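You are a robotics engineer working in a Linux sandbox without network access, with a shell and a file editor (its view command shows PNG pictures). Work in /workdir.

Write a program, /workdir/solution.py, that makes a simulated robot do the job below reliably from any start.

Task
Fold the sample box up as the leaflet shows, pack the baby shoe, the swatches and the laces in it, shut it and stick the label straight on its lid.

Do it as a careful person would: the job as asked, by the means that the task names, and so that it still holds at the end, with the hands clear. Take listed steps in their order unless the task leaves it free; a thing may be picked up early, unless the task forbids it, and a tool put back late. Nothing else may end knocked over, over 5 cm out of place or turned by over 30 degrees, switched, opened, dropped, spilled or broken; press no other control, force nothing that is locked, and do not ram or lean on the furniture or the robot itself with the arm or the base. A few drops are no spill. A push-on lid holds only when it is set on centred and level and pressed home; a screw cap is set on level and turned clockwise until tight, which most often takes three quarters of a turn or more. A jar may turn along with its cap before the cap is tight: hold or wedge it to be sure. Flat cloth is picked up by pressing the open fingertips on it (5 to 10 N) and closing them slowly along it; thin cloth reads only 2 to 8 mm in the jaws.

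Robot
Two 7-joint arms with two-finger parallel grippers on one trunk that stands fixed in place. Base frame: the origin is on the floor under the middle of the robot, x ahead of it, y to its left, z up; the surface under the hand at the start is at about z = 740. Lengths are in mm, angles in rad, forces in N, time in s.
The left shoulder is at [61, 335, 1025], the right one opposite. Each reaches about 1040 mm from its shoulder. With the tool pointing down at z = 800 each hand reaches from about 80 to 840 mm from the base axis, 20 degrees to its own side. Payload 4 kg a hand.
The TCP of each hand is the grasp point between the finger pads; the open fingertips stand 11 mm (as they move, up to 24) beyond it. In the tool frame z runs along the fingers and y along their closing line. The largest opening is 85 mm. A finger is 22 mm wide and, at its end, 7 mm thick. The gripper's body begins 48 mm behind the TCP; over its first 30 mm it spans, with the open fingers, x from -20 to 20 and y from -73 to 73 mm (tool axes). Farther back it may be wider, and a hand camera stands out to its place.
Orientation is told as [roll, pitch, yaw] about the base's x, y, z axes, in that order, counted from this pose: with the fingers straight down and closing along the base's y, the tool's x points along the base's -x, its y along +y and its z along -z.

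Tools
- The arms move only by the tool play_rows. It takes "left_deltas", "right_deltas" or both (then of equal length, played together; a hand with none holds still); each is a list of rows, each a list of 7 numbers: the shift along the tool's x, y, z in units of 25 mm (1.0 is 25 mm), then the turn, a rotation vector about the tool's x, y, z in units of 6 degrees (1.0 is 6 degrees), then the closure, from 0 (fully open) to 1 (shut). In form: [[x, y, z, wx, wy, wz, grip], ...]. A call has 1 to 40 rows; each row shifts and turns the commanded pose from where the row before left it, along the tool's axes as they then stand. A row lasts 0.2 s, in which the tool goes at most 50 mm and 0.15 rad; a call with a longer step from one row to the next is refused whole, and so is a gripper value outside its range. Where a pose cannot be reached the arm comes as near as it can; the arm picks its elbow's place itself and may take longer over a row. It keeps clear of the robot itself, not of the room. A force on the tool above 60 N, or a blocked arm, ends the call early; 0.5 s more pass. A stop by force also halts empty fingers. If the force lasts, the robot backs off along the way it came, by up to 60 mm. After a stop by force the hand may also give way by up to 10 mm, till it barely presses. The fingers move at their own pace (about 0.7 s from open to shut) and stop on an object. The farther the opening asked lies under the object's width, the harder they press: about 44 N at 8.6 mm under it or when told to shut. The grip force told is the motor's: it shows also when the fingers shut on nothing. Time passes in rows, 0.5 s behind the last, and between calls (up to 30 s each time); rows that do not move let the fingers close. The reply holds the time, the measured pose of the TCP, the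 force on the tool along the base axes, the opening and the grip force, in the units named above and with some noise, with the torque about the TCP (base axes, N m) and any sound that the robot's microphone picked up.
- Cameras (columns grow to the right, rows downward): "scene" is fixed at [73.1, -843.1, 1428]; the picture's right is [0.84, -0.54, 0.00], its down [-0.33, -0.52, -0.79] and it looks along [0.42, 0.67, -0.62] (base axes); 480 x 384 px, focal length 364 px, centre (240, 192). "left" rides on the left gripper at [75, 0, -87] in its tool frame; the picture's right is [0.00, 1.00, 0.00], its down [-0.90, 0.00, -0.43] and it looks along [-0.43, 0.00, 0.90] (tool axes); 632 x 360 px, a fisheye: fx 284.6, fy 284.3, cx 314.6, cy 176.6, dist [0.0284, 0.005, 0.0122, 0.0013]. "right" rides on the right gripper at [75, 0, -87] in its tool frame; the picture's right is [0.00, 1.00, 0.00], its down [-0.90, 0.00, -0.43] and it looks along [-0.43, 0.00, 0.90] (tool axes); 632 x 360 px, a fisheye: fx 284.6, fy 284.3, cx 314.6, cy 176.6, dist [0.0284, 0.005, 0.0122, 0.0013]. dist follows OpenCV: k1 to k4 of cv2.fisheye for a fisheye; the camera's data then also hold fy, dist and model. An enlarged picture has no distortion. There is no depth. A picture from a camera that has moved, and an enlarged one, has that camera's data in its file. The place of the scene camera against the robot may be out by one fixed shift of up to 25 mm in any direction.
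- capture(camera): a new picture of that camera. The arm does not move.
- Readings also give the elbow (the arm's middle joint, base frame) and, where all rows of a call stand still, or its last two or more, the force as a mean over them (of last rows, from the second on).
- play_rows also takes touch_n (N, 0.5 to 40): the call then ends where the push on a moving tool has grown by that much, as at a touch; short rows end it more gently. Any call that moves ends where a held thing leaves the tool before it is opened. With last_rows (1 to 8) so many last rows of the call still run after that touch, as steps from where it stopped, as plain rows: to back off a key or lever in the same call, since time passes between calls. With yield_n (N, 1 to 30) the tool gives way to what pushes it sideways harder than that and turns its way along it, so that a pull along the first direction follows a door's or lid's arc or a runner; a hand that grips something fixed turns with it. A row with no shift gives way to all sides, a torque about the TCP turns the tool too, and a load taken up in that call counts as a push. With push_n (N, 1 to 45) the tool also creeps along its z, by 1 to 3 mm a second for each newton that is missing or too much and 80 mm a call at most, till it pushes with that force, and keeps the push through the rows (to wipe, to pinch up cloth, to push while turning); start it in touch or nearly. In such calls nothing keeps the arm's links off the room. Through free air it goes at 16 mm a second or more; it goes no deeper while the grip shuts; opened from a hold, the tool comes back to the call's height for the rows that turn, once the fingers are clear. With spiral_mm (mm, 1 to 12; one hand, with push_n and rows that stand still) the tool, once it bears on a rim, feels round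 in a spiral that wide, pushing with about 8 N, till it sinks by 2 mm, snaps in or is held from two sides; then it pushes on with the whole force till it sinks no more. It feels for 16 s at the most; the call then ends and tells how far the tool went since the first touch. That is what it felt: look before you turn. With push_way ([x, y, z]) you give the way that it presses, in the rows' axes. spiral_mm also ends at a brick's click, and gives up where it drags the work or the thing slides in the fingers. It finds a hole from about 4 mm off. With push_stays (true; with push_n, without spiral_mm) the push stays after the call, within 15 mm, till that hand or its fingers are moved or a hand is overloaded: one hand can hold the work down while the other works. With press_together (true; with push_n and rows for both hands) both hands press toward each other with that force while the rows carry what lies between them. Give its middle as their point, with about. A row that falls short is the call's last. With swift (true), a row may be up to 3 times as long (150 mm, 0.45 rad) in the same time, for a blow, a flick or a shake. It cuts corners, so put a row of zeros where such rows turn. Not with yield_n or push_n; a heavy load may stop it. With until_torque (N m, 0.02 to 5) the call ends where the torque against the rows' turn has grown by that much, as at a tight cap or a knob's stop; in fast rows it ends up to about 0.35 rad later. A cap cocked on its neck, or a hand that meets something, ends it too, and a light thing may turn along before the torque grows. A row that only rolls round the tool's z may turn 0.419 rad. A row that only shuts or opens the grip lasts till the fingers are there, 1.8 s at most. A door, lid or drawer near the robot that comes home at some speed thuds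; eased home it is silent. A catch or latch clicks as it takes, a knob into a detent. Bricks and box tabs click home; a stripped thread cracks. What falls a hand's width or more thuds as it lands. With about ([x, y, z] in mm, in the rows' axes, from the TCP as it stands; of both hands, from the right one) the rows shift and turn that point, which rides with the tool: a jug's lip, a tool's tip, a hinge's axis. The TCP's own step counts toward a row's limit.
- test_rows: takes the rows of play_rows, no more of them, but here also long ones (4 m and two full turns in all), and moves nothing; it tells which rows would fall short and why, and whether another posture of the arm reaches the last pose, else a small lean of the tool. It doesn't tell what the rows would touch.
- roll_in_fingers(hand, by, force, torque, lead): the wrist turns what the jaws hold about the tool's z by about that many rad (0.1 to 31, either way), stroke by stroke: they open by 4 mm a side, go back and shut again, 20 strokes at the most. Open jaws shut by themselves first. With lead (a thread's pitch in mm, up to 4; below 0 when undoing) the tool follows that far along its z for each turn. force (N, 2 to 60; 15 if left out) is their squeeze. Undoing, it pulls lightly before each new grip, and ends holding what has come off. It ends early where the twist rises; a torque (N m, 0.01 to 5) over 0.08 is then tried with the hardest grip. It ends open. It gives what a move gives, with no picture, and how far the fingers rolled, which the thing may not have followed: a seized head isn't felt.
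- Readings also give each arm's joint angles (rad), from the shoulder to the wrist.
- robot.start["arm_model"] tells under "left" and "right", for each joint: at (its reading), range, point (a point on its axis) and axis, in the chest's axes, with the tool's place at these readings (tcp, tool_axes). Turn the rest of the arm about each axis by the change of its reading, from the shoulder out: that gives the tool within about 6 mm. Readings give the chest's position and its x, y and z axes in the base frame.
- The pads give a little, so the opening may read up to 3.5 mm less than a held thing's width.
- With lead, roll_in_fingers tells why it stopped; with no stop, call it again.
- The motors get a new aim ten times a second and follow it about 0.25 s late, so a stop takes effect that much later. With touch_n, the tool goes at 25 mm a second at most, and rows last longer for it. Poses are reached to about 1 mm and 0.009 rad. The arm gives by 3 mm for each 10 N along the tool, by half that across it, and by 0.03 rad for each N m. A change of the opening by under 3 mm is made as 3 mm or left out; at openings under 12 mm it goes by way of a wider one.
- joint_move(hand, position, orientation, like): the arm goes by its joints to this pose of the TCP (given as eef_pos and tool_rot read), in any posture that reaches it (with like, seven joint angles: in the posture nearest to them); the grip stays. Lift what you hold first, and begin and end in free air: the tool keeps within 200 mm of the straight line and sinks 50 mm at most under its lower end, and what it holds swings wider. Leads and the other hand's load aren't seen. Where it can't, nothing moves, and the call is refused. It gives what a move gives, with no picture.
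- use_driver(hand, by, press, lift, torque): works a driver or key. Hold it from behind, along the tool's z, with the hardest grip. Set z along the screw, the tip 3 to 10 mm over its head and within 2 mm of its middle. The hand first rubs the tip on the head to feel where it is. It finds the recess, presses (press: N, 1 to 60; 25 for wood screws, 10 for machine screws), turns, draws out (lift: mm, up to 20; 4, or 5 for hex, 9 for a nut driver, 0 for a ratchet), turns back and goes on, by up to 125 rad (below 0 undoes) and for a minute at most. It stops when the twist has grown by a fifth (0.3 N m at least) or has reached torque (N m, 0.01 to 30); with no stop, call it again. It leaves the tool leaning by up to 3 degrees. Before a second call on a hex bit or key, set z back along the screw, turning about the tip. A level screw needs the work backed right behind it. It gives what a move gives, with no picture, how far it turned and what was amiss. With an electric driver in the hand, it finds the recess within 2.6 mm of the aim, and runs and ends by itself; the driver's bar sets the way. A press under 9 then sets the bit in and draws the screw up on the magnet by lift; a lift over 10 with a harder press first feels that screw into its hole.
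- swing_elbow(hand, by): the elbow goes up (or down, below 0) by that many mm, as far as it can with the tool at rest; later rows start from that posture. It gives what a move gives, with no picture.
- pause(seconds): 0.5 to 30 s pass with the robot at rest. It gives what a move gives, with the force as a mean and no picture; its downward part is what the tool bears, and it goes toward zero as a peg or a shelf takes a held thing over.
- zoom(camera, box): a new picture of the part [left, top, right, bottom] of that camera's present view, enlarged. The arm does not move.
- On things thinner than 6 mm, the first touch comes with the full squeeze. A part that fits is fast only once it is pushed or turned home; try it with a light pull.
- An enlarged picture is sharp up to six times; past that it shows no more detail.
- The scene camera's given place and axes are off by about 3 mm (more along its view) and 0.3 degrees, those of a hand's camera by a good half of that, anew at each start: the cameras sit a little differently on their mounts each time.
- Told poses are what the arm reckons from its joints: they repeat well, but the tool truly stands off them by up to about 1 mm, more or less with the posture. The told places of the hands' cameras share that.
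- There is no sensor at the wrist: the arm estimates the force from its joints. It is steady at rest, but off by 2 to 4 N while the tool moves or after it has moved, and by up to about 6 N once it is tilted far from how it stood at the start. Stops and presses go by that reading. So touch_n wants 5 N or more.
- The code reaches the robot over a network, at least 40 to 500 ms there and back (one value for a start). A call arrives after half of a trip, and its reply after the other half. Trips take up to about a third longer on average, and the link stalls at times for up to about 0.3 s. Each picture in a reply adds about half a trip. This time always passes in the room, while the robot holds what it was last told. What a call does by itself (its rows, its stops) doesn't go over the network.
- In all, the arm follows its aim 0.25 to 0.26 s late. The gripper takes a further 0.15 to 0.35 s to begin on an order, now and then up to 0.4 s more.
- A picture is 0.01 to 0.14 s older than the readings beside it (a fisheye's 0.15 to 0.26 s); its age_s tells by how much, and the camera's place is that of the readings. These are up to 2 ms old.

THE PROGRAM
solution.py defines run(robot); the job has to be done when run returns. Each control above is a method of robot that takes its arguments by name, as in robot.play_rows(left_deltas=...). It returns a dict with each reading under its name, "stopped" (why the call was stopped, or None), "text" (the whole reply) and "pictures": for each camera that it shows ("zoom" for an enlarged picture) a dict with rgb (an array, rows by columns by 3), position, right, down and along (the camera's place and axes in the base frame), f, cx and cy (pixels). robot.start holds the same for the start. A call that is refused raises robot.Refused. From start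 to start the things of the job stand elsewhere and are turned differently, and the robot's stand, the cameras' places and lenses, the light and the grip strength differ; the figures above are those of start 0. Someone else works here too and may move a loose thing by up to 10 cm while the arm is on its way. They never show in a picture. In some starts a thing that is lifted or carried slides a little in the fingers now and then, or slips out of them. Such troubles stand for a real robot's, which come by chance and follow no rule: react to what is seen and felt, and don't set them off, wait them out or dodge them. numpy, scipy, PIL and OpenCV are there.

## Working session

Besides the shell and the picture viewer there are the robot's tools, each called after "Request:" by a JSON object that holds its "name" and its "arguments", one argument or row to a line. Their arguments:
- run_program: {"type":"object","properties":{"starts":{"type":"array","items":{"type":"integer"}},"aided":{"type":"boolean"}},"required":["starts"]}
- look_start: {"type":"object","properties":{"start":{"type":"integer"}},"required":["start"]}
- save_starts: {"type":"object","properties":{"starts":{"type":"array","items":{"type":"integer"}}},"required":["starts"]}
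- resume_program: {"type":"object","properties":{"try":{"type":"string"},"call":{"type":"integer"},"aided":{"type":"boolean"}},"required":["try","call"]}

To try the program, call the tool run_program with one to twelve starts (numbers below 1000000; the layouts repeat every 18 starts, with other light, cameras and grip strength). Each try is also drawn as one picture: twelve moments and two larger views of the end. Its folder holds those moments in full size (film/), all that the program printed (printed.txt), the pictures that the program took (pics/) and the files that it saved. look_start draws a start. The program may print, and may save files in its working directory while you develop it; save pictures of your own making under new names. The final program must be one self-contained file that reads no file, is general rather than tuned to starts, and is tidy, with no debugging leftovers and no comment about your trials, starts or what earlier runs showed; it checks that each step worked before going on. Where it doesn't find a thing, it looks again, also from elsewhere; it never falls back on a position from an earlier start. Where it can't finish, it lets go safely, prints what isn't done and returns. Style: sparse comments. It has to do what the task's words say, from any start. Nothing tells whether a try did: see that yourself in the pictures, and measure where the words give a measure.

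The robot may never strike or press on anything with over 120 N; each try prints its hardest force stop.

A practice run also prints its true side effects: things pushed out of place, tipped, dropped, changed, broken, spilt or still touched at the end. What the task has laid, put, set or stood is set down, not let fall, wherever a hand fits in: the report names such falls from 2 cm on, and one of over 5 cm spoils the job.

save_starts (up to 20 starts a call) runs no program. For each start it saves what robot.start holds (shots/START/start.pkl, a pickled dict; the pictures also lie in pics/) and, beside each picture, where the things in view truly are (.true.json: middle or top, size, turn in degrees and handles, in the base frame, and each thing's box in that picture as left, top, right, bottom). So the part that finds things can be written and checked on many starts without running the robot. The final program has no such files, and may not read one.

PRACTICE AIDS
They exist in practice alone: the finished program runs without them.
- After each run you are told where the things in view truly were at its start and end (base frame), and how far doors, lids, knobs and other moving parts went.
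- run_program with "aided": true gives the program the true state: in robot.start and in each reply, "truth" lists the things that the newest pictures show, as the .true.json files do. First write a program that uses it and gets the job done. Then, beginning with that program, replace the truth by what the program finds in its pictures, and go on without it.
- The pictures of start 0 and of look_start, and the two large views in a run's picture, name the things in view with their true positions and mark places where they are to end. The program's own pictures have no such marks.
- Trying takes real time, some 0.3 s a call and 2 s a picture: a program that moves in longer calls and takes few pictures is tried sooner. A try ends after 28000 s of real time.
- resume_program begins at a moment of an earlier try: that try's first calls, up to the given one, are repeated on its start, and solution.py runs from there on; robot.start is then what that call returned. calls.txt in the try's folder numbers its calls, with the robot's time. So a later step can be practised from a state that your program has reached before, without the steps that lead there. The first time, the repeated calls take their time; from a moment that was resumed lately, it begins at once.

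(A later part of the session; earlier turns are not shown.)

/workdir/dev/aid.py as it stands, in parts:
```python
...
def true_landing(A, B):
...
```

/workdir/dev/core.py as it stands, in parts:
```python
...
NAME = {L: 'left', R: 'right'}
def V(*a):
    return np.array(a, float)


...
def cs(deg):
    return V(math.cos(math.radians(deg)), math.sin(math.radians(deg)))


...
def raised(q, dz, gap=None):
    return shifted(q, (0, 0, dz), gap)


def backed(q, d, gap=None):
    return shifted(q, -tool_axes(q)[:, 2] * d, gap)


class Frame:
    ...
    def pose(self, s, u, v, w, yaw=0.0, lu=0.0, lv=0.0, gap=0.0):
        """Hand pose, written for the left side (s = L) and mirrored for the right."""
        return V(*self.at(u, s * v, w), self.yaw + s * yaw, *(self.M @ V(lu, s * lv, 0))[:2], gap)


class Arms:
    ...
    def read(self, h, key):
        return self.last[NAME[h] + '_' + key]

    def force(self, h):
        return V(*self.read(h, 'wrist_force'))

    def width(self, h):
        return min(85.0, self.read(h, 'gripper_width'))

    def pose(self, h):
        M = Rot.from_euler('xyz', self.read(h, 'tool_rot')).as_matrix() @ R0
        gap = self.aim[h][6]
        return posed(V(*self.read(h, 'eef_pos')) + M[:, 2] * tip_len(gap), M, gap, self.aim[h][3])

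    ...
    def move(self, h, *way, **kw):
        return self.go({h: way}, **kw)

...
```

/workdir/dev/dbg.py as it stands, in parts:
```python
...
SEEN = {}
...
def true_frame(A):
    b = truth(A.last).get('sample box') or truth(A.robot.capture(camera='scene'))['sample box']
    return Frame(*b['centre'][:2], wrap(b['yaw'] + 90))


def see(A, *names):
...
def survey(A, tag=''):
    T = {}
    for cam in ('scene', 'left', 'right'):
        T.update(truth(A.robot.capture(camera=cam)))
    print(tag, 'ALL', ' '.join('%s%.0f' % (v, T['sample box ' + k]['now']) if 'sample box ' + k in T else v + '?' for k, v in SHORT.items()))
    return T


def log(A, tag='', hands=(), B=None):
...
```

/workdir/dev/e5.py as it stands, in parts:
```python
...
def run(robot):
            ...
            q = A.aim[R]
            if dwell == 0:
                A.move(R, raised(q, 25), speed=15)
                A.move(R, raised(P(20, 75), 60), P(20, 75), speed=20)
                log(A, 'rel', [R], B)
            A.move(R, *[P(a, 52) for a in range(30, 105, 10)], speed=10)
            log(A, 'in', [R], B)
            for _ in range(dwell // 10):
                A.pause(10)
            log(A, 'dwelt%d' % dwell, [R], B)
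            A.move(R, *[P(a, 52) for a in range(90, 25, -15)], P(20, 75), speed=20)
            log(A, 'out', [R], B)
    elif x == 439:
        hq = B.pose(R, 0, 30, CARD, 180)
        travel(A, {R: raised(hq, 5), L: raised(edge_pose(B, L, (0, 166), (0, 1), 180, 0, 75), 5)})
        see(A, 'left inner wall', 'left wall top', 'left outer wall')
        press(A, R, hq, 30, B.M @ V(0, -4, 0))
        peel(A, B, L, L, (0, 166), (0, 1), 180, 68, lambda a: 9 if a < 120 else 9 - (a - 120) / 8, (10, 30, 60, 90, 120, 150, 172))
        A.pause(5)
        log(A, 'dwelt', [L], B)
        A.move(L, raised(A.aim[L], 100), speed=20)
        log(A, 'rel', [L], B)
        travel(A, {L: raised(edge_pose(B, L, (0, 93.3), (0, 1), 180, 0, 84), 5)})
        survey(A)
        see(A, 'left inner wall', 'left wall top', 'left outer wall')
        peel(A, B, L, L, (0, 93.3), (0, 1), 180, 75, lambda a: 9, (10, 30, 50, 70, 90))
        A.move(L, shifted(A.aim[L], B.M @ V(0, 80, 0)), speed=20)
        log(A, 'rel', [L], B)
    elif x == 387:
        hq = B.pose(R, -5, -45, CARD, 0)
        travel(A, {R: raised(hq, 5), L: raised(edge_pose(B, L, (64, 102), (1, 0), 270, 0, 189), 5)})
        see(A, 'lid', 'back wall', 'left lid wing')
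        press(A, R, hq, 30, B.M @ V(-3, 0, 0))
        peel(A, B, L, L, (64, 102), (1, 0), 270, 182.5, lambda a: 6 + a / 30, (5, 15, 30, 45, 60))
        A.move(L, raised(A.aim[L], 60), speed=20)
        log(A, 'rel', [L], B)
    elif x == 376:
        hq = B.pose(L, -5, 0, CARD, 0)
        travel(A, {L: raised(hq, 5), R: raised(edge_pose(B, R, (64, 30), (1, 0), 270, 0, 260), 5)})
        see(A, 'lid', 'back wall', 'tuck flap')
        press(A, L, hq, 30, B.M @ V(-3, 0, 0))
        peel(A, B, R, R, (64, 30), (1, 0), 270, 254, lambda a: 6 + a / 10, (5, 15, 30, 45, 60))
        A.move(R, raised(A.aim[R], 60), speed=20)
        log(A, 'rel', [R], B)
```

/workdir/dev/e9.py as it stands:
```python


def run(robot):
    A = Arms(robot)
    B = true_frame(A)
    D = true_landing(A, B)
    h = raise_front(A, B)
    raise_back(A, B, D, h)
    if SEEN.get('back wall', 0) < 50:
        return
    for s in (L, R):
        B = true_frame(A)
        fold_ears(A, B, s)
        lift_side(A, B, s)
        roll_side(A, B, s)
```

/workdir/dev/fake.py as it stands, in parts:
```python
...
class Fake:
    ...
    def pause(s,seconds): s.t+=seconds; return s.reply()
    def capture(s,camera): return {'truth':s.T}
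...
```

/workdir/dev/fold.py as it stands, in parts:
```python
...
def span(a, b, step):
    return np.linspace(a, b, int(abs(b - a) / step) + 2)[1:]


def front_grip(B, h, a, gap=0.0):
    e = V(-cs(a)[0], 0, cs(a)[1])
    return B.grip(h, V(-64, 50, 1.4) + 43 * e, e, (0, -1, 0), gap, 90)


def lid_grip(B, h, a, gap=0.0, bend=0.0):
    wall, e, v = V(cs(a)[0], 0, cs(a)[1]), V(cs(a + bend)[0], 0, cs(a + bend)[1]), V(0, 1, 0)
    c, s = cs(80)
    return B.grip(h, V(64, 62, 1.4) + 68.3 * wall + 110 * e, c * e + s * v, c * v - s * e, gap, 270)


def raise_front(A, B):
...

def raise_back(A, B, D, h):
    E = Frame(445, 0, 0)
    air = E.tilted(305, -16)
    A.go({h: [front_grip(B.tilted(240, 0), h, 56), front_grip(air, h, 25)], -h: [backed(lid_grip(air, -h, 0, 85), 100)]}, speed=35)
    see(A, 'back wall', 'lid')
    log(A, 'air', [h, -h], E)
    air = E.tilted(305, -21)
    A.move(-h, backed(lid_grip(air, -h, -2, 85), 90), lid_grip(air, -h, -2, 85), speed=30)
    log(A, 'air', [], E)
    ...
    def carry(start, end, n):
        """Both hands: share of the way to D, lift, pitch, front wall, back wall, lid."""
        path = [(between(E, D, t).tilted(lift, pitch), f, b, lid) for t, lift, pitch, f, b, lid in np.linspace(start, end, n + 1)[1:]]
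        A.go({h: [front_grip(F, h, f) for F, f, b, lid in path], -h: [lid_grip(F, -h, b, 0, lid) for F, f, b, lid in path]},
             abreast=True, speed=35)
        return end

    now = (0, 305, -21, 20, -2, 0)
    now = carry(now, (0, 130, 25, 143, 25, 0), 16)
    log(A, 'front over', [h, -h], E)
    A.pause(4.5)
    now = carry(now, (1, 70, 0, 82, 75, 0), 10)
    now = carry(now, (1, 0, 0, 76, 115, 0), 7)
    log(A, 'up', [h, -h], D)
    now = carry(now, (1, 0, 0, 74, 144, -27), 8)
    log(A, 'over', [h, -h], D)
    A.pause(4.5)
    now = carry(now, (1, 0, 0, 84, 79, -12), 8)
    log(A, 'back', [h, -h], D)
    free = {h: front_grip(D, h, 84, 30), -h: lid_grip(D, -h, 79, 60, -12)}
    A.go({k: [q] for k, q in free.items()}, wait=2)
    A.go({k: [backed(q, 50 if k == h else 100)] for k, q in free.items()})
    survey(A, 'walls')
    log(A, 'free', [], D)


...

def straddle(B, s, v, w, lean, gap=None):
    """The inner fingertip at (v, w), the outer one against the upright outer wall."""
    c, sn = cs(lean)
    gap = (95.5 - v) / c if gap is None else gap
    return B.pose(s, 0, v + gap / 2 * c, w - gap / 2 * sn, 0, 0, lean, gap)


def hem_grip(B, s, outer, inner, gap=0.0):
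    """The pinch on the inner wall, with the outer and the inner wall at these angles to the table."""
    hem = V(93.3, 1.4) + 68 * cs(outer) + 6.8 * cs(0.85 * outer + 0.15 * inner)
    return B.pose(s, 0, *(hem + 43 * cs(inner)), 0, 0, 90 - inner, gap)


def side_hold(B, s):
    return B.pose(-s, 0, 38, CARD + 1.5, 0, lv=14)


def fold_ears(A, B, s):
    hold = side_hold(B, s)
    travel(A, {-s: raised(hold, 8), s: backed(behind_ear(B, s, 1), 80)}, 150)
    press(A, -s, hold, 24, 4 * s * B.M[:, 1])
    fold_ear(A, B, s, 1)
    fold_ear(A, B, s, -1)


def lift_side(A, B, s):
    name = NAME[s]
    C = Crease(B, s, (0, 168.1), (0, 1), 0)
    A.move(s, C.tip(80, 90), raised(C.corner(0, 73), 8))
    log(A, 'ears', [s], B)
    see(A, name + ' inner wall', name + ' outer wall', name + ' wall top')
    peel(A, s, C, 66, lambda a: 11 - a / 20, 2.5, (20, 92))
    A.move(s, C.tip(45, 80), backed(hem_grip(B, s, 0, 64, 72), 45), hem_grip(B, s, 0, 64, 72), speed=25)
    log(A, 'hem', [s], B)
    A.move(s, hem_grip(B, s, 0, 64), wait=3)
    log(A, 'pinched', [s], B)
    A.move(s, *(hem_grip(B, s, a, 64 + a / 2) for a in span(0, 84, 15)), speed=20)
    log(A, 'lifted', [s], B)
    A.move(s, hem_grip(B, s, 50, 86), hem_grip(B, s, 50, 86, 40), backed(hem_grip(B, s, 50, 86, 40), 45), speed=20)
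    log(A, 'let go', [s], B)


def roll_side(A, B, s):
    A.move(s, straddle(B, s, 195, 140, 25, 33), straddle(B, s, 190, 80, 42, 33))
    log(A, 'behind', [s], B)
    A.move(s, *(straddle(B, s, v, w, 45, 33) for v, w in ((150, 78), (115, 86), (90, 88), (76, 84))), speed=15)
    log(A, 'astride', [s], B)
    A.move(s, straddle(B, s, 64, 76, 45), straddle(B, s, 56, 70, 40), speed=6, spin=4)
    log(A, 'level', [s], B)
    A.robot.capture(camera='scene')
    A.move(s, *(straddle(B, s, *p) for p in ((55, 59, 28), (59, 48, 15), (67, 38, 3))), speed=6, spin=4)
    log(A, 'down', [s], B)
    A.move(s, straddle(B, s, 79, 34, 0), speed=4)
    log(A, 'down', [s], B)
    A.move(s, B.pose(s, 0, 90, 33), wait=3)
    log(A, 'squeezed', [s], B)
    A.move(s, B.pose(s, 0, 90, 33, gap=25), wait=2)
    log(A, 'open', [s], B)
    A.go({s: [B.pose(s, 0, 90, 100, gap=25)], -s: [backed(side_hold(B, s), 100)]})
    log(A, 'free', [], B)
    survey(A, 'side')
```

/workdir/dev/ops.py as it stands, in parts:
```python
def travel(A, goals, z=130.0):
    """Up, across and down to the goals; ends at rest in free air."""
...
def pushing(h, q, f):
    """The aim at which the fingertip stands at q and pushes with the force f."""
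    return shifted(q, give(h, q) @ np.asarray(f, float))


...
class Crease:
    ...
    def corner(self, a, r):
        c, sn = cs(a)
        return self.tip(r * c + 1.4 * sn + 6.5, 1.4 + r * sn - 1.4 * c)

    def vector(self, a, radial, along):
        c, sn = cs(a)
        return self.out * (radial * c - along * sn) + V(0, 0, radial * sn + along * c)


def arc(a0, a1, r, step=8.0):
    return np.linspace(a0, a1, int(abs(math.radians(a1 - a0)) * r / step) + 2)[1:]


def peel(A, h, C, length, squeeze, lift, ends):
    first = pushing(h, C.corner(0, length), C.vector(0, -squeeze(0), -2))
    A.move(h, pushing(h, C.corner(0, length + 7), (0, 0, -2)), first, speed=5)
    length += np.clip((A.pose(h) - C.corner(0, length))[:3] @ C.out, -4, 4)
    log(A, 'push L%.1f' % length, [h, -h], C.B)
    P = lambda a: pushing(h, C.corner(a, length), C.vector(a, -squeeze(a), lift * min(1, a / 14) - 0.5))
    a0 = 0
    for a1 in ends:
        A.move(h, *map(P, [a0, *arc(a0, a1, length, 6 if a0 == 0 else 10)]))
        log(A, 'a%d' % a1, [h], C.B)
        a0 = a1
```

View /workdir/tmp/a.png

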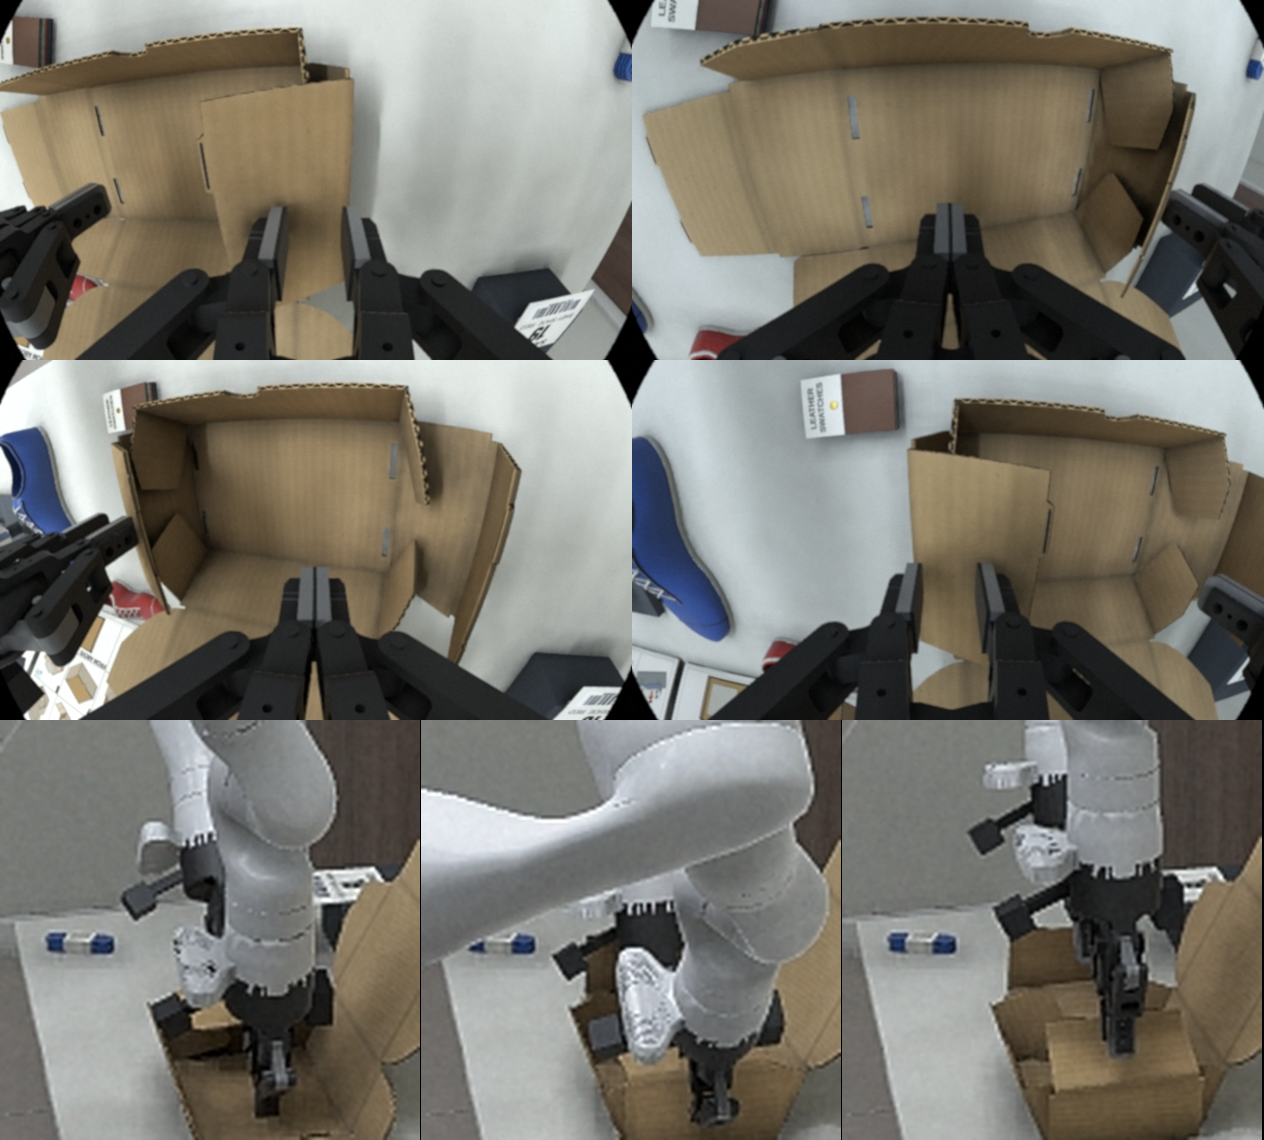

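```bash
cd /workdir/dev; cat lay.py | head -31; cat tools.py cam.py
```

```text
from tools import *
HALF=[(-131.5,0),(-131.5,90),(-129,90),(-126,124),(-112,149),(-66,149),(-65.5,161),(-61,161),(-59.5,234),(59.5,234),(61,161),(65.5,161),(66,149),(112,149),(126,124),(129,90),(137,84),(155,120),(188,141),(231,141),(249,83),(256,78),(300,78),(318,55),(318,0)]
OUT=HALF+[(u,-v) for u,v in HALF[::-1]]
def things(s):
    T={}
    for c in ('scene','left','right'):
        for t in json.load(open('/workdir/shots/%d/pics/000_%s.true.json'%(s,c)))['things']: T[t['name']]=t
    return T
if __name__=='__main__':
  ims=[]
  for s in range(18):
    pic=load('/workdir/shots/%d/pics/000_scene'%s)
    sc=0.3
    img=plane(pic,(0,0,740),(0,-1,0),(-1,0,0),(-600,650),(-1000,-100),sc)
    im=Image.fromarray(img); d=ImageDraw.Draw(im)
    px=lambda x,y:((600-y)*sc,(1000-x)*sc)
    T=things(s)
    for n,t in T.items():
        if n=='sample box':
            F=Frame(*t['centre'][:2],wrap(t['yaw']+90))
            d.polygon([px(*F.at(u,v,0)[:2]) for u,v in OUT],outline=(255,0,255))
            d.text((2,2),'%d: %d,%d,%d'%(s,*t['centre'][:2],F.yaw),fill=(255,0,255))
        elif 'size' in t and 'centre' in t and not n.startswith('sample'):
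            F=Frame(*t['centre'][:2],t['yaw']); a,b=t['size'][0]/2,t['size'][1]/2
            d.polygon([px(*F.at(u,v,0)[:2]) for u,v in ((a,b),(a,-b),(-a,-b),(-a,b))],outline=(0,200,0))
    for x in range(200,1000,200): d.line([px(x,600),px(x,560)],fill=(0,0,255))
    ims.append(im)
  w,h=ims[0].size
  W=Image.new('RGB',(w*4,h*5))
  for k,i in enumerate(ims): W.paste(i,(w*(k%4),h*(k//4)))
  W.save('/workdir/tmp/a.png')
import sys,json,pickle,glob
sys.path.insert(0,'/workdir/dev')
from core import *
exec(open('/workdir/dev/cam.py').read())
from PIL import Image, ImageDraw
def load(f):
    f=f[:-4] if f.endswith('.png') else f
    p=json.load(open(f+'.json')); p['rgb']=np.array(Image.open(f+'.png').convert('RGB'))
    for k in ('position','right','down','along'): p[k]=np.array(p[k])
    return p
def plane(pic,o,ex,ey,xr,yr,s):
    xs=np.arange(xr[0],xr[1],1/s); ys=np.arange(yr[0],yr[1],1/s)
    X,Y=np.meshgrid(xs,ys)
    P=np.asarray(o)+X[...,None]*np.asarray(ex)+Y[...,None]*np.asarray(ey)
    uv=project(pic,P).astype(np.float32)
    return cv2.remap(pic['rgb'],uv[...,0]-.5,uv[...,1]-.5,cv2.INTER_CUBIC)
def grid(img,xr,yr,s,step=20):
    im=Image.fromarray(img); d=ImageDraw.Draw(im,'RGBA')
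    for x in range(int(np.ceil(xr[0]/step))*step,int(xr[1]),step):
        d.line([((x-xr[0])*s,0),((x-xr[0])*s,im.height)],fill=(0,0,255,50)); d.text(((x-xr[0])*s+1,0),str(x),fill=(255,0,0))
    for y in range(int(np.ceil(yr[0]/step))*step,int(yr[1]),step):
        d.line([(0,(y-yr[0])*s),(im.width,(y-yr[0])*s)],fill=(0,0,255,50)); d.text((0,(y-yr[0])*s+1),str(y),fill=(255,0,0))
    return im


def project(pic, P):
    P = np.asarray(P, float) - pic['position']
    x, y, z = P @ pic['right'], P @ pic['down'], P @ pic['along']
    if pic.get('model') == 'fisheye':
        r = np.maximum(np.hypot(x, y), 1e-9)
        t = np.arctan2(r, z)
        k, t2 = pic['dist'], t * t
        s = t * (1 + t2 * (k[0] + t2 * (k[1] + t2 * (k[2] + t2 * k[3])))) / r
    else:
        s = 1 / np.maximum(z, 1e-6)
    return np.stack([pic['cx'] + pic['f'] * x * s, pic['cy'] + pic.get('fy', pic['f']) * y * s], -1)


def ray(pic, uv):
    uv = np.asarray(uv, float)
    x = (uv[..., 0] - pic['cx']) / pic['f']
    y = (uv[..., 1] - pic['cy']) / pic.get('fy', pic['f'])
    z = np.ones_like(x)
    if pic.get('model') == 'fisheye':
        d = np.maximum(np.hypot(x, y), 1e-9)
        t, k = d.copy(), pic['dist']
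        for _ in range(12):
            t2 = t * t
            t = d / (1 + t2 * (k[0] + t2 * (k[1] + t2 * (k[2] + t2 * k[3]))))
        x, y, z = x / d * np.sin(t), y / d * np.sin(t), np.cos(t)
    d = x[..., None] * pic['right'] + y[..., None] * pic['down'] + z[..., None] * pic['along']
    return d / np.linalg.norm(d, axis=-1, keepdims=True)


def on_plane(pic, uv, z):
    d, c = ray(pic, uv), np.asarray(pic['position'])
    return c + d * ((z - c[2]) / d[..., 2])[..., None]
```

```bash
cd /workdir/dev; python3 - <<'EOF'
s=open('fold.py').read()
s=s.replace("""    A.pause(4.5)
    now = carry(now, (1, 70""","""    dwell(A)
    now = carry(now, (1, 70""").replace("""    A.pause(4.5)
    now = carry(now, (1, 0, 0, 84, 79, -12), 8)""","""    dwell(A)
    now = carry(now, (1, 0, 0, 90, 92, -12), 8)""").replace("free = {h: front_grip(D, h, 84, 30), -h: lid_grip(D, -h, 79, 60, -12)}","free = {h: front_grip(D, h, 90, 36), -h: lid_grip(D, -h, 92, 84, -12)}")
s=s.replace("now = carry(now, (1, 70, 0, 82, 75, 0), 10)","now = carry(now, (1, 70, 0, 92, 75, 0), 10)").replace("now = carry(now, (1, 0, 0, 76, 115, 0), 7)","now = carry(now, (1, 0, 0, 85, 110, 0), 7)").replace("now = carry(now, (1, 0, 0, 74, 144, -27), 8)","now = carry(now, (1, 0, 0, 80, 144, -31), 8)")
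s=s.replace("def raise_back","def dwell(A):\n    for t in DWELL:\n        A.pause(t)\n\n\ndef raise_back")
i=s.index('def straddle'); j=s.index('def hem_grip')
s=s[:i]+'''def straddle(B, s, outer, inner, d, lean, gap=None):
    """The inner fingertip on the inner wall, d from the hem, and the outer one against the outer wall."""
    c, sn = cs(lean)
    tip = V(93.3, 1.4) + 68 * cs(outer) + 6.8 * cs(outer + 10) + d * cs(inner) + 1.4 * cs(inner - 90)
    if gap is None:
        n = cs(outer - 90)
        gap = (2 - (tip - (93.3, 1.4)) @ n) / (V(c, -sn) @ n)
    return B.pose(s, 0, *(tip + gap / 2 * V(c, -sn)), 0, 0, lean, gap)


'''+s[j:]
s=s.replace("64 + a / 2) for a in span(0, 84, 15)","64 + a / 2) for a in span(0, 76, 15)").replace("hem_grip(B, s, 50, 86), hem_grip(B, s, 50, 86, 40), backed(hem_grip(B, s, 50, 86, 40), 45)","hem_grip(B, s, 45, 82), hem_grip(B, s, 45, 82, 40), backed(hem_grip(B, s, 45, 82, 40), 45)")
i=s.index('def roll_side')
s=s[:i]+'''def roll_side(A, B, s):
    A.move(s, B.pose(s, 0, 215, 130, 0, 0, 25, 40), B.pose(s, 0, 205, 68, 0, 0, 42, 40))
    A.move(s, *(straddle(B, s, *p) for p in ((40, 82, 34, 45, 40), (58, 104, 34, 45, 45), (74, 122, 38, 48, 55), (80, 138, 45, 48, 62))), speed=15)
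    log(A, 'astride', [s], B)
    A.move(s, *(straddle(B, s, *p) for p in ((83, 152, 45, 45), (84, 166, 44, 40), (84, 180, 42, 32))), speed=6, spin=4)
    log(A, 'level', [s], B)
    A.robot.capture(camera='scene')
    for p in ((85, 200, 41, 22), (86, 220, 40, 12), (88, 240, 40, 4), (90, 255, 42, 0)):
        A.move(s, straddle(B, s, *p), speed=6, spin=4)
        log(A, 'down', [s], B)
        if A.force(s)[2] > 25:
            break
    else:
        A.move(s, B.pose(s, 0, 90, 35), wait=3)
        log(A, 'squeezed', [s], B)
        survey(A, 'squeezed')
        A.move(s, B.pose(s, 0, 90, 35, gap=25), wait=2)
        log(A, 'open', [s], B)
    survey(A, 'side')
'''
open('fold.py','w').write(s)
open('e9.py','w').write('''

def run(robot):
    global DWELL
    A = Arms(robot)
    B = true_frame(A)
    DWELL = (20, 20) if B.o[0] > 450 else (14,)
    D = true_landing(A, B)
    h = raise_front(A, B)
    raise_back(A, B, D, h)
    if SEEN.get('back wall', 0) < 50:
        return
    for s in (L,):
        B = true_frame(A)
        fold_ears(A, B, s)
        lift_side(A, B, s)
        roll_side(A, B, s)
''')
EOF
./mk.sh dev/core.py dev/dbg.py dev/aid.py dev/ops.py dev/fold.py dev/e9.py; NEAR=20 python3 fake.py 8 12
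```

```text
=== start 8
landing [19.0, 400.0, 20.0, -5.0, 24.0]
push L63.5;a20;a82;at wall -1;pinched;air;air;lid;front over;up;over;back;free;ear;off;ear;off;ears;push L62.0;a20;a92;hem;pinched;lifted;let go;astride;level;down;down;down;down;squeezed;open;t 126.9
=== start 12
landing [29.0, 460.0, 0.0, 0.0, 31.0]
push L63.5;a20;a82;at wall -1;pinched;air;air;lid;front over;up;over;back;free;ear;off;ear;off;ears;push L62.0;a20;a92;hem;pinched;lifted;let go;astride;level;down;down;down;down;squeezed;open;t 178.70000000000005
```

Request:
{"name": "run_program", "arguments": {
  "starts": [8,12],
  "aided": true
}}

```text
start 8: the program ran to its end; ended at 156 s after 62 calls; force stops 1, the hardest at 60 N; side effects: sample box is still touched; picture: runs/023_start8/film.png
truly, at the start (base frame, mm): sample box middle [387.0, -6.0, 741.0], turned -94.0 degrees; baby shoe middle [378.0, -318.0, 762.0], turned -71.0 degrees; sample box inside top [391.0, -6.0, 743.0], turned -94.0 degrees; swatches middle [501.0, -303.0, 748.0], turned -14.0 degrees; laces middle [342.0, 334.0, 749.0], turned 126.0 degrees; label middle [545.0, 301.0, 815.0], turned -74.0 degrees; sample box right inner wall middle [373.0, -207.0, 741.0], turned to 0.0 degrees (shut 90.0, open 0.0); sample box right back ear middle [475.0, -131.0, 741.0], turned to 0.0 degrees (shut 90.0, open 0.0); sample box right wall top middle [376.0, -171.0, 741.0], turned to 0.0 degrees (shut 90.0, open 0.0); sample box right outer wall middle [378.0, -133.0, 741.0], turned to 0.0 degrees (shut 90.0, open 0.0); sample box right lid wing middle [574.0, -127.0, 741.0], turned to 0.0 degrees (shut 90.0, open 0.0); football boot middle [483.0, -458.0, 775.0], turned 90.0 degrees; leaflet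 middle [742.0, -367.0, 873.0], turned -91.0 degrees; sample box left wall top middle [399.0, 158.0, 741.0], turned to 0.0 degrees (shut 90.0, open 0.0); sample box left inner wall middle [402.0, 195.0, 741.0], turned to 0.0 degrees (shut 90.0, open 0.0); sample box left outer wall middle [396.0, 121.0, 741.0], turned to 0.0 degrees (shut 90.0, open 0.0)
truly, at the end (base frame, mm): sample box middle [387.0, 0.0, 741.0], turned -91.0 degrees; baby shoe middle [378.0, -318.0, 762.0], turned -71.0 degrees; sample box inside top [391.0, 0.0, 743.0], turned -91.0 degrees; swatches middle [501.0, -303.0, 748.0], turned -14.0 degrees; laces middle [342.0, 334.0, 749.0], turned 126.0 degrees; label middle [545.0, 301.0, 815.0], turned -74.0 degrees; sample box left back ear middle [447.0, 112.0, 778.0], turned to 37.1 degrees (shut 90.0, open 0.0); sample box left outer wall middle [390.0, 128.0, 742.0], turned to 0.3 degrees (shut 90.0, open 0.0); sample box back wall middle [461.0, -1.0, 774.0], turned to 73.3 degrees (shut 90.0, open 0.0); sample box left wall top middle [391.0, 165.0, 742.0], turned to -0.3 degrees (shut 90.0, open 0.0); sample box front wall middle [320.0, 2.0, 775.0], turned to 84.8 degrees (shut 90.0, open 0.0); sample box left front ear middle [321.0, 121.0, 774.0], turned to -5.1 degrees (shut 90.0, open 0.0); sample box right outer wall middle [384.0, -127.0, 742.0], turned to 0.0 degrees (shut 90.0, open 0.0); sample box left lid wing middle [499.0, 105.0, 865.0], turned to -1.2 degrees (shut 90.0, open 0.0); sample box left inner wall middle [392.0, 202.0, 742.0], turned to -0.3 degrees (shut 90.0, open 0.0); sample box right back ear middle [458.0, -120.0, 773.0], turned to -0.2 degrees (shut 90.0, open 0.0)
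truly, parts that move: sample box right inner wall turns from 90 (shut) to 0 (open) degrees: 0 at the start, 0 to 0 on the way, -0 at the end; sample box right back ear turns from 90 (shut) to 0 (open) degrees: 0 at the start, -0.2 to 0.2 on the way, -0.2 at the end; sample box right wall top turns from 90 (shut) to 0 (open) degrees: 0 at the start, 0 to 0 on the way, -0 at the end; sample box right outer wall turns from 90 (shut) to 0 (open) degrees: 0 at the start, -2.1 to 1.2 on the way, 0 at the end; sample box right lid wing turns from 90 (shut) to 0 (open) degrees: 0 at the start, 0 to 0.1 on the way, 0.1 at the end; sample box left wall top turns from 90 (shut) to 0 (open) degrees: 0 at the start, -0.4 to 2.7 on the way, -0.3 at the end; sample box left inner wall turns from 90 (shut) to 0 (open) degrees: 0 at the start, -0.3 to 2.4 on the way, -0.3 at the end; sample box left outer wall turns from 90 (shut) to 0 (open) degrees: 0 at the start, 0 to 4.2 on the way, 0.3 at the end
2] f[2 2 4] w3 box389,-6,742,-3/0 F63
not listed ('back wall', 'lid')
air t34 r[-96.6 -48.7 334.8] d[0 -1 -0] f[1 1 -0] w3 l[246.6 160.6 219.7] d[1 -0 -3] f[7 -3 -1] w85 box441,1,1021,0/22 F20
air t38
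lid t40 r[-96.6 -48.7 334.8] d[0 -1 -0] f[2 1 0] w3 l[219.7 62.2 192.9] d[0 -0 -2] f[7 -2 -0] w3 box442,1,1022,0/21 F21 Lid-1
front over t44 r[-43.7 -48.8 171.2] d[-1 -1 -2] f[-1 2 3] w4 l[165.5 61.8 323.3] d[1 0 -1] f[6 -4 -3] w3 box441,1,899,1/27 F140 B21 Lid4 RFe-4 RO-2
up t65 r[-67.2 -49.8 50.0] d[-0 -0 -6] f[-3 -4 14] w3 l[2.4 62.1 171.0] d[1 -0 -2] f[8 -0 2] w3 box400,22,744,-5/2 F88 B107 Lid2 RFe-5 RO1
over t67 r[-73.6 -49.8 49.3] d[2 -0 -6] f[-9 -3 18] w3 l[-30.1 62.4 150.1] d[-4 -0 -7] f[18 -0 16] w4 box400,23,741,-4/0 F79 B130 Lid-13 T-6 LFe-5 RO0
back t85 r[-62.5 -49.5 48.7] d[-1 -1 -4] f[-1 1 9] w3 l[79.9 61.7 179.9] d[1 0 -2] f[8 -1 -0] w3 box401,22,743,-5/1 F91 B91 Lid-11 T-1
walls ALL F86 B74 Lid-6 T-1 LFe? LBe-0 RFe-5 RBe-0 LO? LT? LI? RO0 RT-0 RI? LW1 RW?
free t88 box403,21,741,-5/0 F86 B74 Lid-6 LW1
ear t102 l[111.2 153.3 45.3] d[0 0 0] f[6 1 2] w9 box403,23,741,-5/0 STOP: |stops so far: 1, the hardest at 60 N |stopped in row 6 (left hand): the force on the tool passed its limit at 60 N (the readings are from after the stop); the commanded pose is now the measured one
off t105 box388,4,741,-2/0 LBe37 LW-1
ear t111 l[-30.5 54.9 19.5] d[-0 2 -2] f[5 -0 1]
off t113
ears t116 l[-0.2 244.8 4.1] d[0 3 4] f[4 -1 1]
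push L62.0 t118 l[0.7 233.0 0.1] d[-1 -1 -1] f[4 7 13] r[1.0 -38.8 3.4] d[-5 0 -11] f[1 1 2]
a20 t120 l[-0.2 223.0 17.2] d[-0 2 4] f[3 2 -0] box387,2,741,-2/0 LO4 LT3 LI2
a92 t123 l[-1.0 171.5 58.7] d[-0 1 2] f[2 1 -1] box387,0,741,-1/0 LO0 LT-0 LI-0
hem t126 l[-0.1 184.3 38.2] d[0 3 3] f[6 -0 1] w72
pinched t128 l[-0.2 184.9 38.8] d[0 2 2] f[5 -1 0]
lifted t131 l[0.7 102.3 116.6] d[-1 -0 -0] f[2 -2 0]
let go t133 l[0.4 160.1 140.2] d[-0 -2 2] f[4 -1 -1] w40
astride t139 l[0.1 92.9 83.5] d[-0 0 -0] f[6 -0 2] w62
level t141 l[0.9 77.7 65.4] d[-1 1 -2] f[5 0 2] w50
down t143 l[0.9 78.0 56.3] d[-1 2 -1] f[5 0 -0] w43
down t145 l[0.5 80.1 48.5] d[-0 2 -1] f[3 1 1] w33
down t146 l[0.4 83.0 42.0] d[-0 2 -1] f[3 -1 1] w23
down t148 l[0.1 85.3 36.8] d[-0 2 -1] f[4 -1 0] w15
squeezed t150 l[-0.1 87.9 35.7] d[0 2 -1] f[3 -2 -0]
squeezed ALL F85 B73 Lid? T? LFe-5 LBe37 RFe? RBe-0 LO0 LT-0 LI-0 RO0 RT? RI? LW-1 RW?
open t154 l[-0.2 87.9 36.3] d[0 2 -1] f[3 -2 -0] w25
side ALL F85 B73 Lid? T? LFe-5 LBe37 RFe? RBe-0 LO0 LT-0 LI-0 RO0 RT? RI? LW-1 RW?

start 12: the program ran to its end; ended at 129 s after 31 calls; force stops 0; side effects: none; picture: runs/023_start12/film.png
truly, at the start (base frame, mm): sample box middle [532.0, 60.0, 741.0], turned -81.0 degrees; baby shoe middle [625.0, -255.0, 762.0], turned -11.0 degrees; sample box inside top [536.0, 60.0, 743.0], turned -81.0 degrees; swatches middle [333.0, -173.0, 748.0], turned 163.0 degrees; laces middle [340.0, 398.0, 749.0], turned -23.0 degrees; label middle [623.0, 323.0, 815.0], turned -94.0 degrees; label feeder middle [660.0, 321.0, 777.0], turned -94.0 degrees; sample box left inner wall middle [500.0, 259.0, 741.0], turned to 0.0 degrees (shut 90.0, open 0.0); sample box left wall top middle [506.0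, 222.0, 741.0], turned to 0.0 degrees (shut 90.0, open 0.0); sample box left outer wall middle [512.0, 186.0, 741.0], turned to 0.0 degrees (shut 90.0, open 0.0); sample box right wall top middle [559.0, -103.0, 741.0], turned to 0.0 degrees (shut 90.0, open 0.0); sample box left back ear middle [609.0, 192.0, 741.0], turned to 0.0 degrees (shut 90.0, open 0.0); sample box right inner wall middle [565.0, -139.0, 741.0], turned to 0.0 degrees (shut 90.0, open 0.0); sample box right outer wall middle [553.0, -66.0, 741.0], turned to 0.0 degrees (shut 90.0, open 0.0); sample box right front ear middle [456.0, -73.0, 741.0], turned to -0.0 degrees (shut 90.0, open 0.0); sample box right back ear middle [647.0, -42.0, 741.0], turned to 0.0 degrees (shut 90.0, open 0.0)
truly, at the end (base frame, mm): sample box middle [527.0, 64.0, 741.0], turned -81.0 degrees; baby shoe middle [625.0, -255.0, 762.0], turned -11.0 degrees; sample box inside top [531.0, 65.0, 743.0], turned -81.0 degrees; swatches middle [333.0, -173.0, 748.0], turned 163.0 degrees; laces middle [340.0, 398.0, 749.0], turned -23.0 degrees; label middle [623.0, 323.0, 815.0], turned -94.0 degrees; sample box right front ear middle [450.0, -68.0, 742.0], turned to 0.0 degrees (shut 90.0, open 0.0); sample box front wall middle [431.0, 49.0, 742.0], turned to 0.1 degrees (shut 90.0, open 0.0); sample box right outer wall middle [547.0, -62.0, 742.0], turned to 0.1 degrees (shut 90.0, open 0.0); sample box left outer wall middle [508.0, 190.0, 742.0], turned to 0.0 degrees (shut 90.0, open 0.0); sample box right wall top middle [553.0, -99.0, 742.0], turned to -0.0 degrees (shut 90.0, open 0.0); sample box left back ear middle [605.0, 196.0, 742.0], turned to 0.0 degrees (shut 90.0, open 0.0); sample box right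 inner wall middle [558.0, -135.0, 742.0], turned to -0.0 degrees (shut 90.0, open 0.0); sample box left inner wall middle [496.0, 263.0, 742.0], turned to 0.0 degrees (shut 90.0, open 0.0); sample box back wall middle [624.0, 79.0, 742.0], turned to 0.0 degrees (shut 90.0, open 0.0); sample box left front ear middle [414.0, 167.0, 742.0], turned to 0.0 degrees (shut 90.0, open 0.0)
truly, parts that move: sample box left inner wall turns from 90 (shut) to 0 (open) degrees: 0 at the start, 0 to 0 on the way, 0 at the end; sample box left wall top turns from 90 (shut) to 0 (open) degrees: 0 at the start, 0 to 0 on the way, 0 at the end; sample box left outer wall turns from 90 (shut) to 0 (open) degrees: 0 at the start, 0 to 0 on the way, 0 at the end; sample box right wall top turns from 90 (shut) to 0 (open) degrees: 0 at the start, 0 to 0 on the way, -0 at the end; sample box left back ear turns from 90 (shut) to 0 (open) degrees: 0 at the start, 0 to 0 on the way, 0 at the end; sample box right inner wall turns from 90 (shut) to 0 (open) degrees: 0 at the start, 0 to 0 on the way, -0 at the end; sample box right outer wall turns from 90 (shut) to 0 (open) degrees: 0 at the start, 0 to 0.1 on the way, 0.1 at the end; sample box right front ear turns from 90 (shut) to 0 (open) degrees: -0 at the start, -0 to -0 on the way, 0 at the end
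landing [29.0, 460.0, 0.0, 0.0, 31.0]
push L63.5 t10 r[-126.1 -32.4 3.1] d[-1 1 -1] f[1 -2 5] l[9.5 -24.6 4.4] d[-11 4 -19] f[5 -4 27] box532,60,741,9/0
a20 t12 r[-120.1 -31.6 23.8] d[-0 0 -0] f[2 -0 -0]
a82 t14 r[-79.3 -31.5 60.6] d[0 0 -0] f[1 1 2]
at wall -1 t19 r[-83.0 -49.8 40.6] d[0 -0 -1] f[0 1 1] w64
pinched t23 r[-82.5 -49.8 40.1] d[-0 -0 -0] f[1 0 1] box527,64,741,9/0
air t27 r[-95.7 -50.8 335.0] d[-0 1 -0] f[1 1 2] l[246.4 161.1 217.3] d[1 -1 -0] f[-1 -4 -1] w85
air t29
lid t31 r[-95.7 -50.8 335.0] d[-0 1 -0] f[2 0 2] l[219.8 62.2 190.9] d[0 -0 -0] f[-2 -5 -1]
front over t35 r[-43.6 -50.2 169.6] d[-1 0 -0] f[0 1 0] l[164.8 62.4 322.0] d[1 -0 -0] f[-3 -4 -1]
up t81 r[-67.2 -50.9 44.6] d[-1 1 -0] f[1 0 2] l[2.2 62.4 168.7] d[1 -0 0] f[-3 -5 0]
over t83 r[-70.2 -49.7 44.0] d[-1 -0 -0] f[0 1 2] l[-34.7 62.1 142.6] d[0 -0 0] f[-3 -4 -0]
back t126 r[-63.1 -50.2 45.1] d[-1 0 -1] f[-0 -1 0] l[79.4 61.5 177.4] d[1 1 1] f[-3 -6 -1]
walls ALL F0 B0 Lid? T? LFe0 LBe0 RFe0 RBe? LO0 LT0 LI0 RO0 RT-0 RI-0 LW? RW?
free t129
```

```bash
cd /workdir/dev; python3 - <<'EOF'
s=open('ops.py').read()
i=s.index('def peel')
s=s[:i]+'''def bear(A, h, n):
    """Lowers or lifts the hand till it bears down with n newtons."""
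    for _ in range(3):
        more = n - A.force(h)[2]
        if abs(more) < 3:
            break
        A.move(h, raised(A.aim[h], -np.clip(0.5 * more, -10, 8)), speed=5)


def peel(A, h, C, length, squeeze, lift, ends):
    for attempt in range(3):
        down = pushing(h, C.corner(0, length + 7 + 3 * attempt), (0, 0, -4 - 2 * attempt))
        A.move(h, raised(down, 9), down, down, pushing(h, C.corner(0, length), C.vector(0, -squeeze(0), -3 - attempt)), speed=6)
        off = (A.pose(h) - C.corner(0, length))[:3]
        log(A, 'push %.1f' % (off @ C.out), [h, -h], C.B)
        if off[2] < 1.6:
            break
        A.move(h, raised(A.pose(h), 8))
    length += np.clip(off @ C.out, -6, 4)
    P = lambda a: pushing(h, C.corner(a, length), C.vector(a, -squeeze(a), lift * min(1, a / 14) - 0.5))
    a0 = 0
    for a1 in ends:
        A.move(h, *map(P, [a0, *arc(a0, a1, length, 6 if a0 == 0 else 10)]))
        log(A, 'a%d' % a1, [h], C.B)
        a0 = a1
'''
open('ops.py','w').write(s)
s=open('fold.py').read()
s=s.replace("def dwell(A):\n    for t in DWELL:\n        A.pause(t)\n\n\n","")
i=s.index("    dwell(A)\n    now = carry(now, (1, 70"); j=s.index('def straddle')
s=s[:i]+'''    A.pause(10)
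    now = carry(now, (1, 70, 0, 90, 75, 0), 10)
    now = carry(now, (1, 0, 0, 80, 105, 0), 7)
    log(A, 'up', [h, -h], D)
    now = carry(now, (1, 0, 0, 76, 138, -40), 8)
    log(A, 'over', [h, -h], D)
    A.pause(2)
    now = carry(now, (1, 0, 0, 100, 92, -40), 8)
    now = carry(now, (1, 0, 0, 90, 91, -28), 3)
    log(A, 'back', [h, -h], D)
    A.move(h, front_grip(D, h, 90, 30), wait=2)
    bear(A, -h, 8)
    A.move(h, backed(A.aim[h], 60))
    log(A, 'free', [-h], D)


def ear_pose(B, s, end, a):
    c, sn = cs(a)
    off = 1.4 + 11 * abs(c) + 6 * max(sn, 0)
    return B.pose(s, end * (66 - 46 * sn + off * c), 90 + 46 * c + off * sn, 22, 0, -4 - 8 * end * min(a / 90, 1), 25)


def behind_ear(B, s, end):
    return B.pose(s, 92 * end - 3, 139, 26, 8, -8 * end, 25)


def fold_ear(A, B, s, end):
    first = behind_ear(B, s, end)
    A.move(s, backed(first, 65), first, *(ear_pose(B, s, end, a) for a in span(-10, 150, 20)), speed=30)
    log(A, 'ear', [s], B)
    A.move(s, ear_pose(B, s, end, 110), ear_pose(B, s, end, 75), B.pose(s, end * 25, 150, 40, 0, -4 * end, 25), B.pose(s, end * 10, 175, 90, 0, 0, 25))
    log(A, 'off', [], B)


'''+s[j:]
i=s.index('def side_hold'); j=s.index('def lift_side')
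s=s[:i]+'''def fold_ears(A, B, s):
    travel(A, {s: backed(behind_ear(B, s, -1), 65)}, 110)
    see(A, NAME[s] + ' front ear', NAME[s] + ' back ear', 'front wall')
    fold_ear(A, B, s, -1)
    fold_ear(A, B, s, 1)


'''+s[j:]
s=s.replace("return B.pose(s, 0, *(tip + gap","return B.pose(s, -5, *(tip + gap")
i=s.index("        A.move(s, B.pose(s, 0, 90, 35), wait=3)")
s=s[:i]+'''        A.move(s, B.pose(s, -5, 90, 37), wait=3)
        log(A, 'squeezed', [s, -s], B)
        survey(A, 'squeezed')
        for w in (31, 25, 18):
            A.move(s, B.pose(s, -5, 90, w), speed=3)
            log(A, 'pressed', [s], B)
    survey(A, 'side')
'''
open('fold.py','w').write(s)
open('e9.py','w').write('''

def run(robot):
    A = Arms(robot)
    B = true_frame(A)
    D = true_landing(A, B)
    h = raise_front(A, B)
    if A.width(h) < 1.5 and hasattr(robot, 'pause') and 'fake' not in str(type(robot)).lower():
        return
    raise_back(A, B, D, h)
    B = true_frame(A) if 'fake' not in str(type(robot)).lower() else D
    fold_ears(A, B, h)
    A.move(-h, lid_grip(D, -h, 91, 0, -8), speed=15)
    bear(A, -h, 18)
    log(A, 'held', [-h], B)
    lift_side(A, B, h)
    roll_side(A, B, h)
''')
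EOF
./mk.sh dev/core.py dev/dbg.py dev/aid.py dev/ops.py dev/fold.py dev/e9.py; NEAR=20 python3 fake.py 8 12 3 5
```

```text
=== start 8
landing [19.0, 400.0, 20.0, -5.0, 24.0]
push -11.6;a20;a82;at wall -1;pinched;air;air;lid;front over;up;over;back;free;[!! right SHORT 0 lim[4] q[  0  43 -34 124  -2   8 151]]ear;off;ear;off;held;ears;push -8.4;a20;a92;hem;pinched;lifted;let go;astride;level;down;down;down;down;squeezed;pressed;pressed;pressed;t 115.19999999999996
=== start 12
landing [29.0, 460.0, 0.0, 0.0, 31.0]
push -11.0;a20;a82;at wall -1;pinched;air;air;lid;front over;up;over;back;free;ear;off;ear;off;held;ears;push -9.2;a20;a92;hem;pinched;lifted;let go;astride;level;down;down;down;down;squeezed;pressed;pressed;pressed;t 114.99999999999996
=== start 3
landing [29.0, 400.0, 0.0, 0.0, 30.0]
push -11.7;a20;a82;at wall 1;pinched;air;air;lid;front over;up;over;back;free;ear;off;ear;off;held;ears;push -8.7;a20;a92;hem;pinched;lifted;let go;astride;level;down;down;down;down;squeezed;pressed;pressed;pressed;t 114.99999999999996
=== start 5
landing [17.0, 465.0, -10.0, -20.0, 30.0]
push -12.9;a20;a82;at wall -1;pinched;air;air;lid;front over;up;over;back;free;[!! right SHORT 0 lim[4] q[  0  41 -30 123 -13   5 151]]ear;off;ear;off;held;ears;push -8.1;a20;a92;hem;pinched;lifted;let go;astride;level;down;down;down;down;squeezed;pressed;pressed;pressed;t 114.99999999999996
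```

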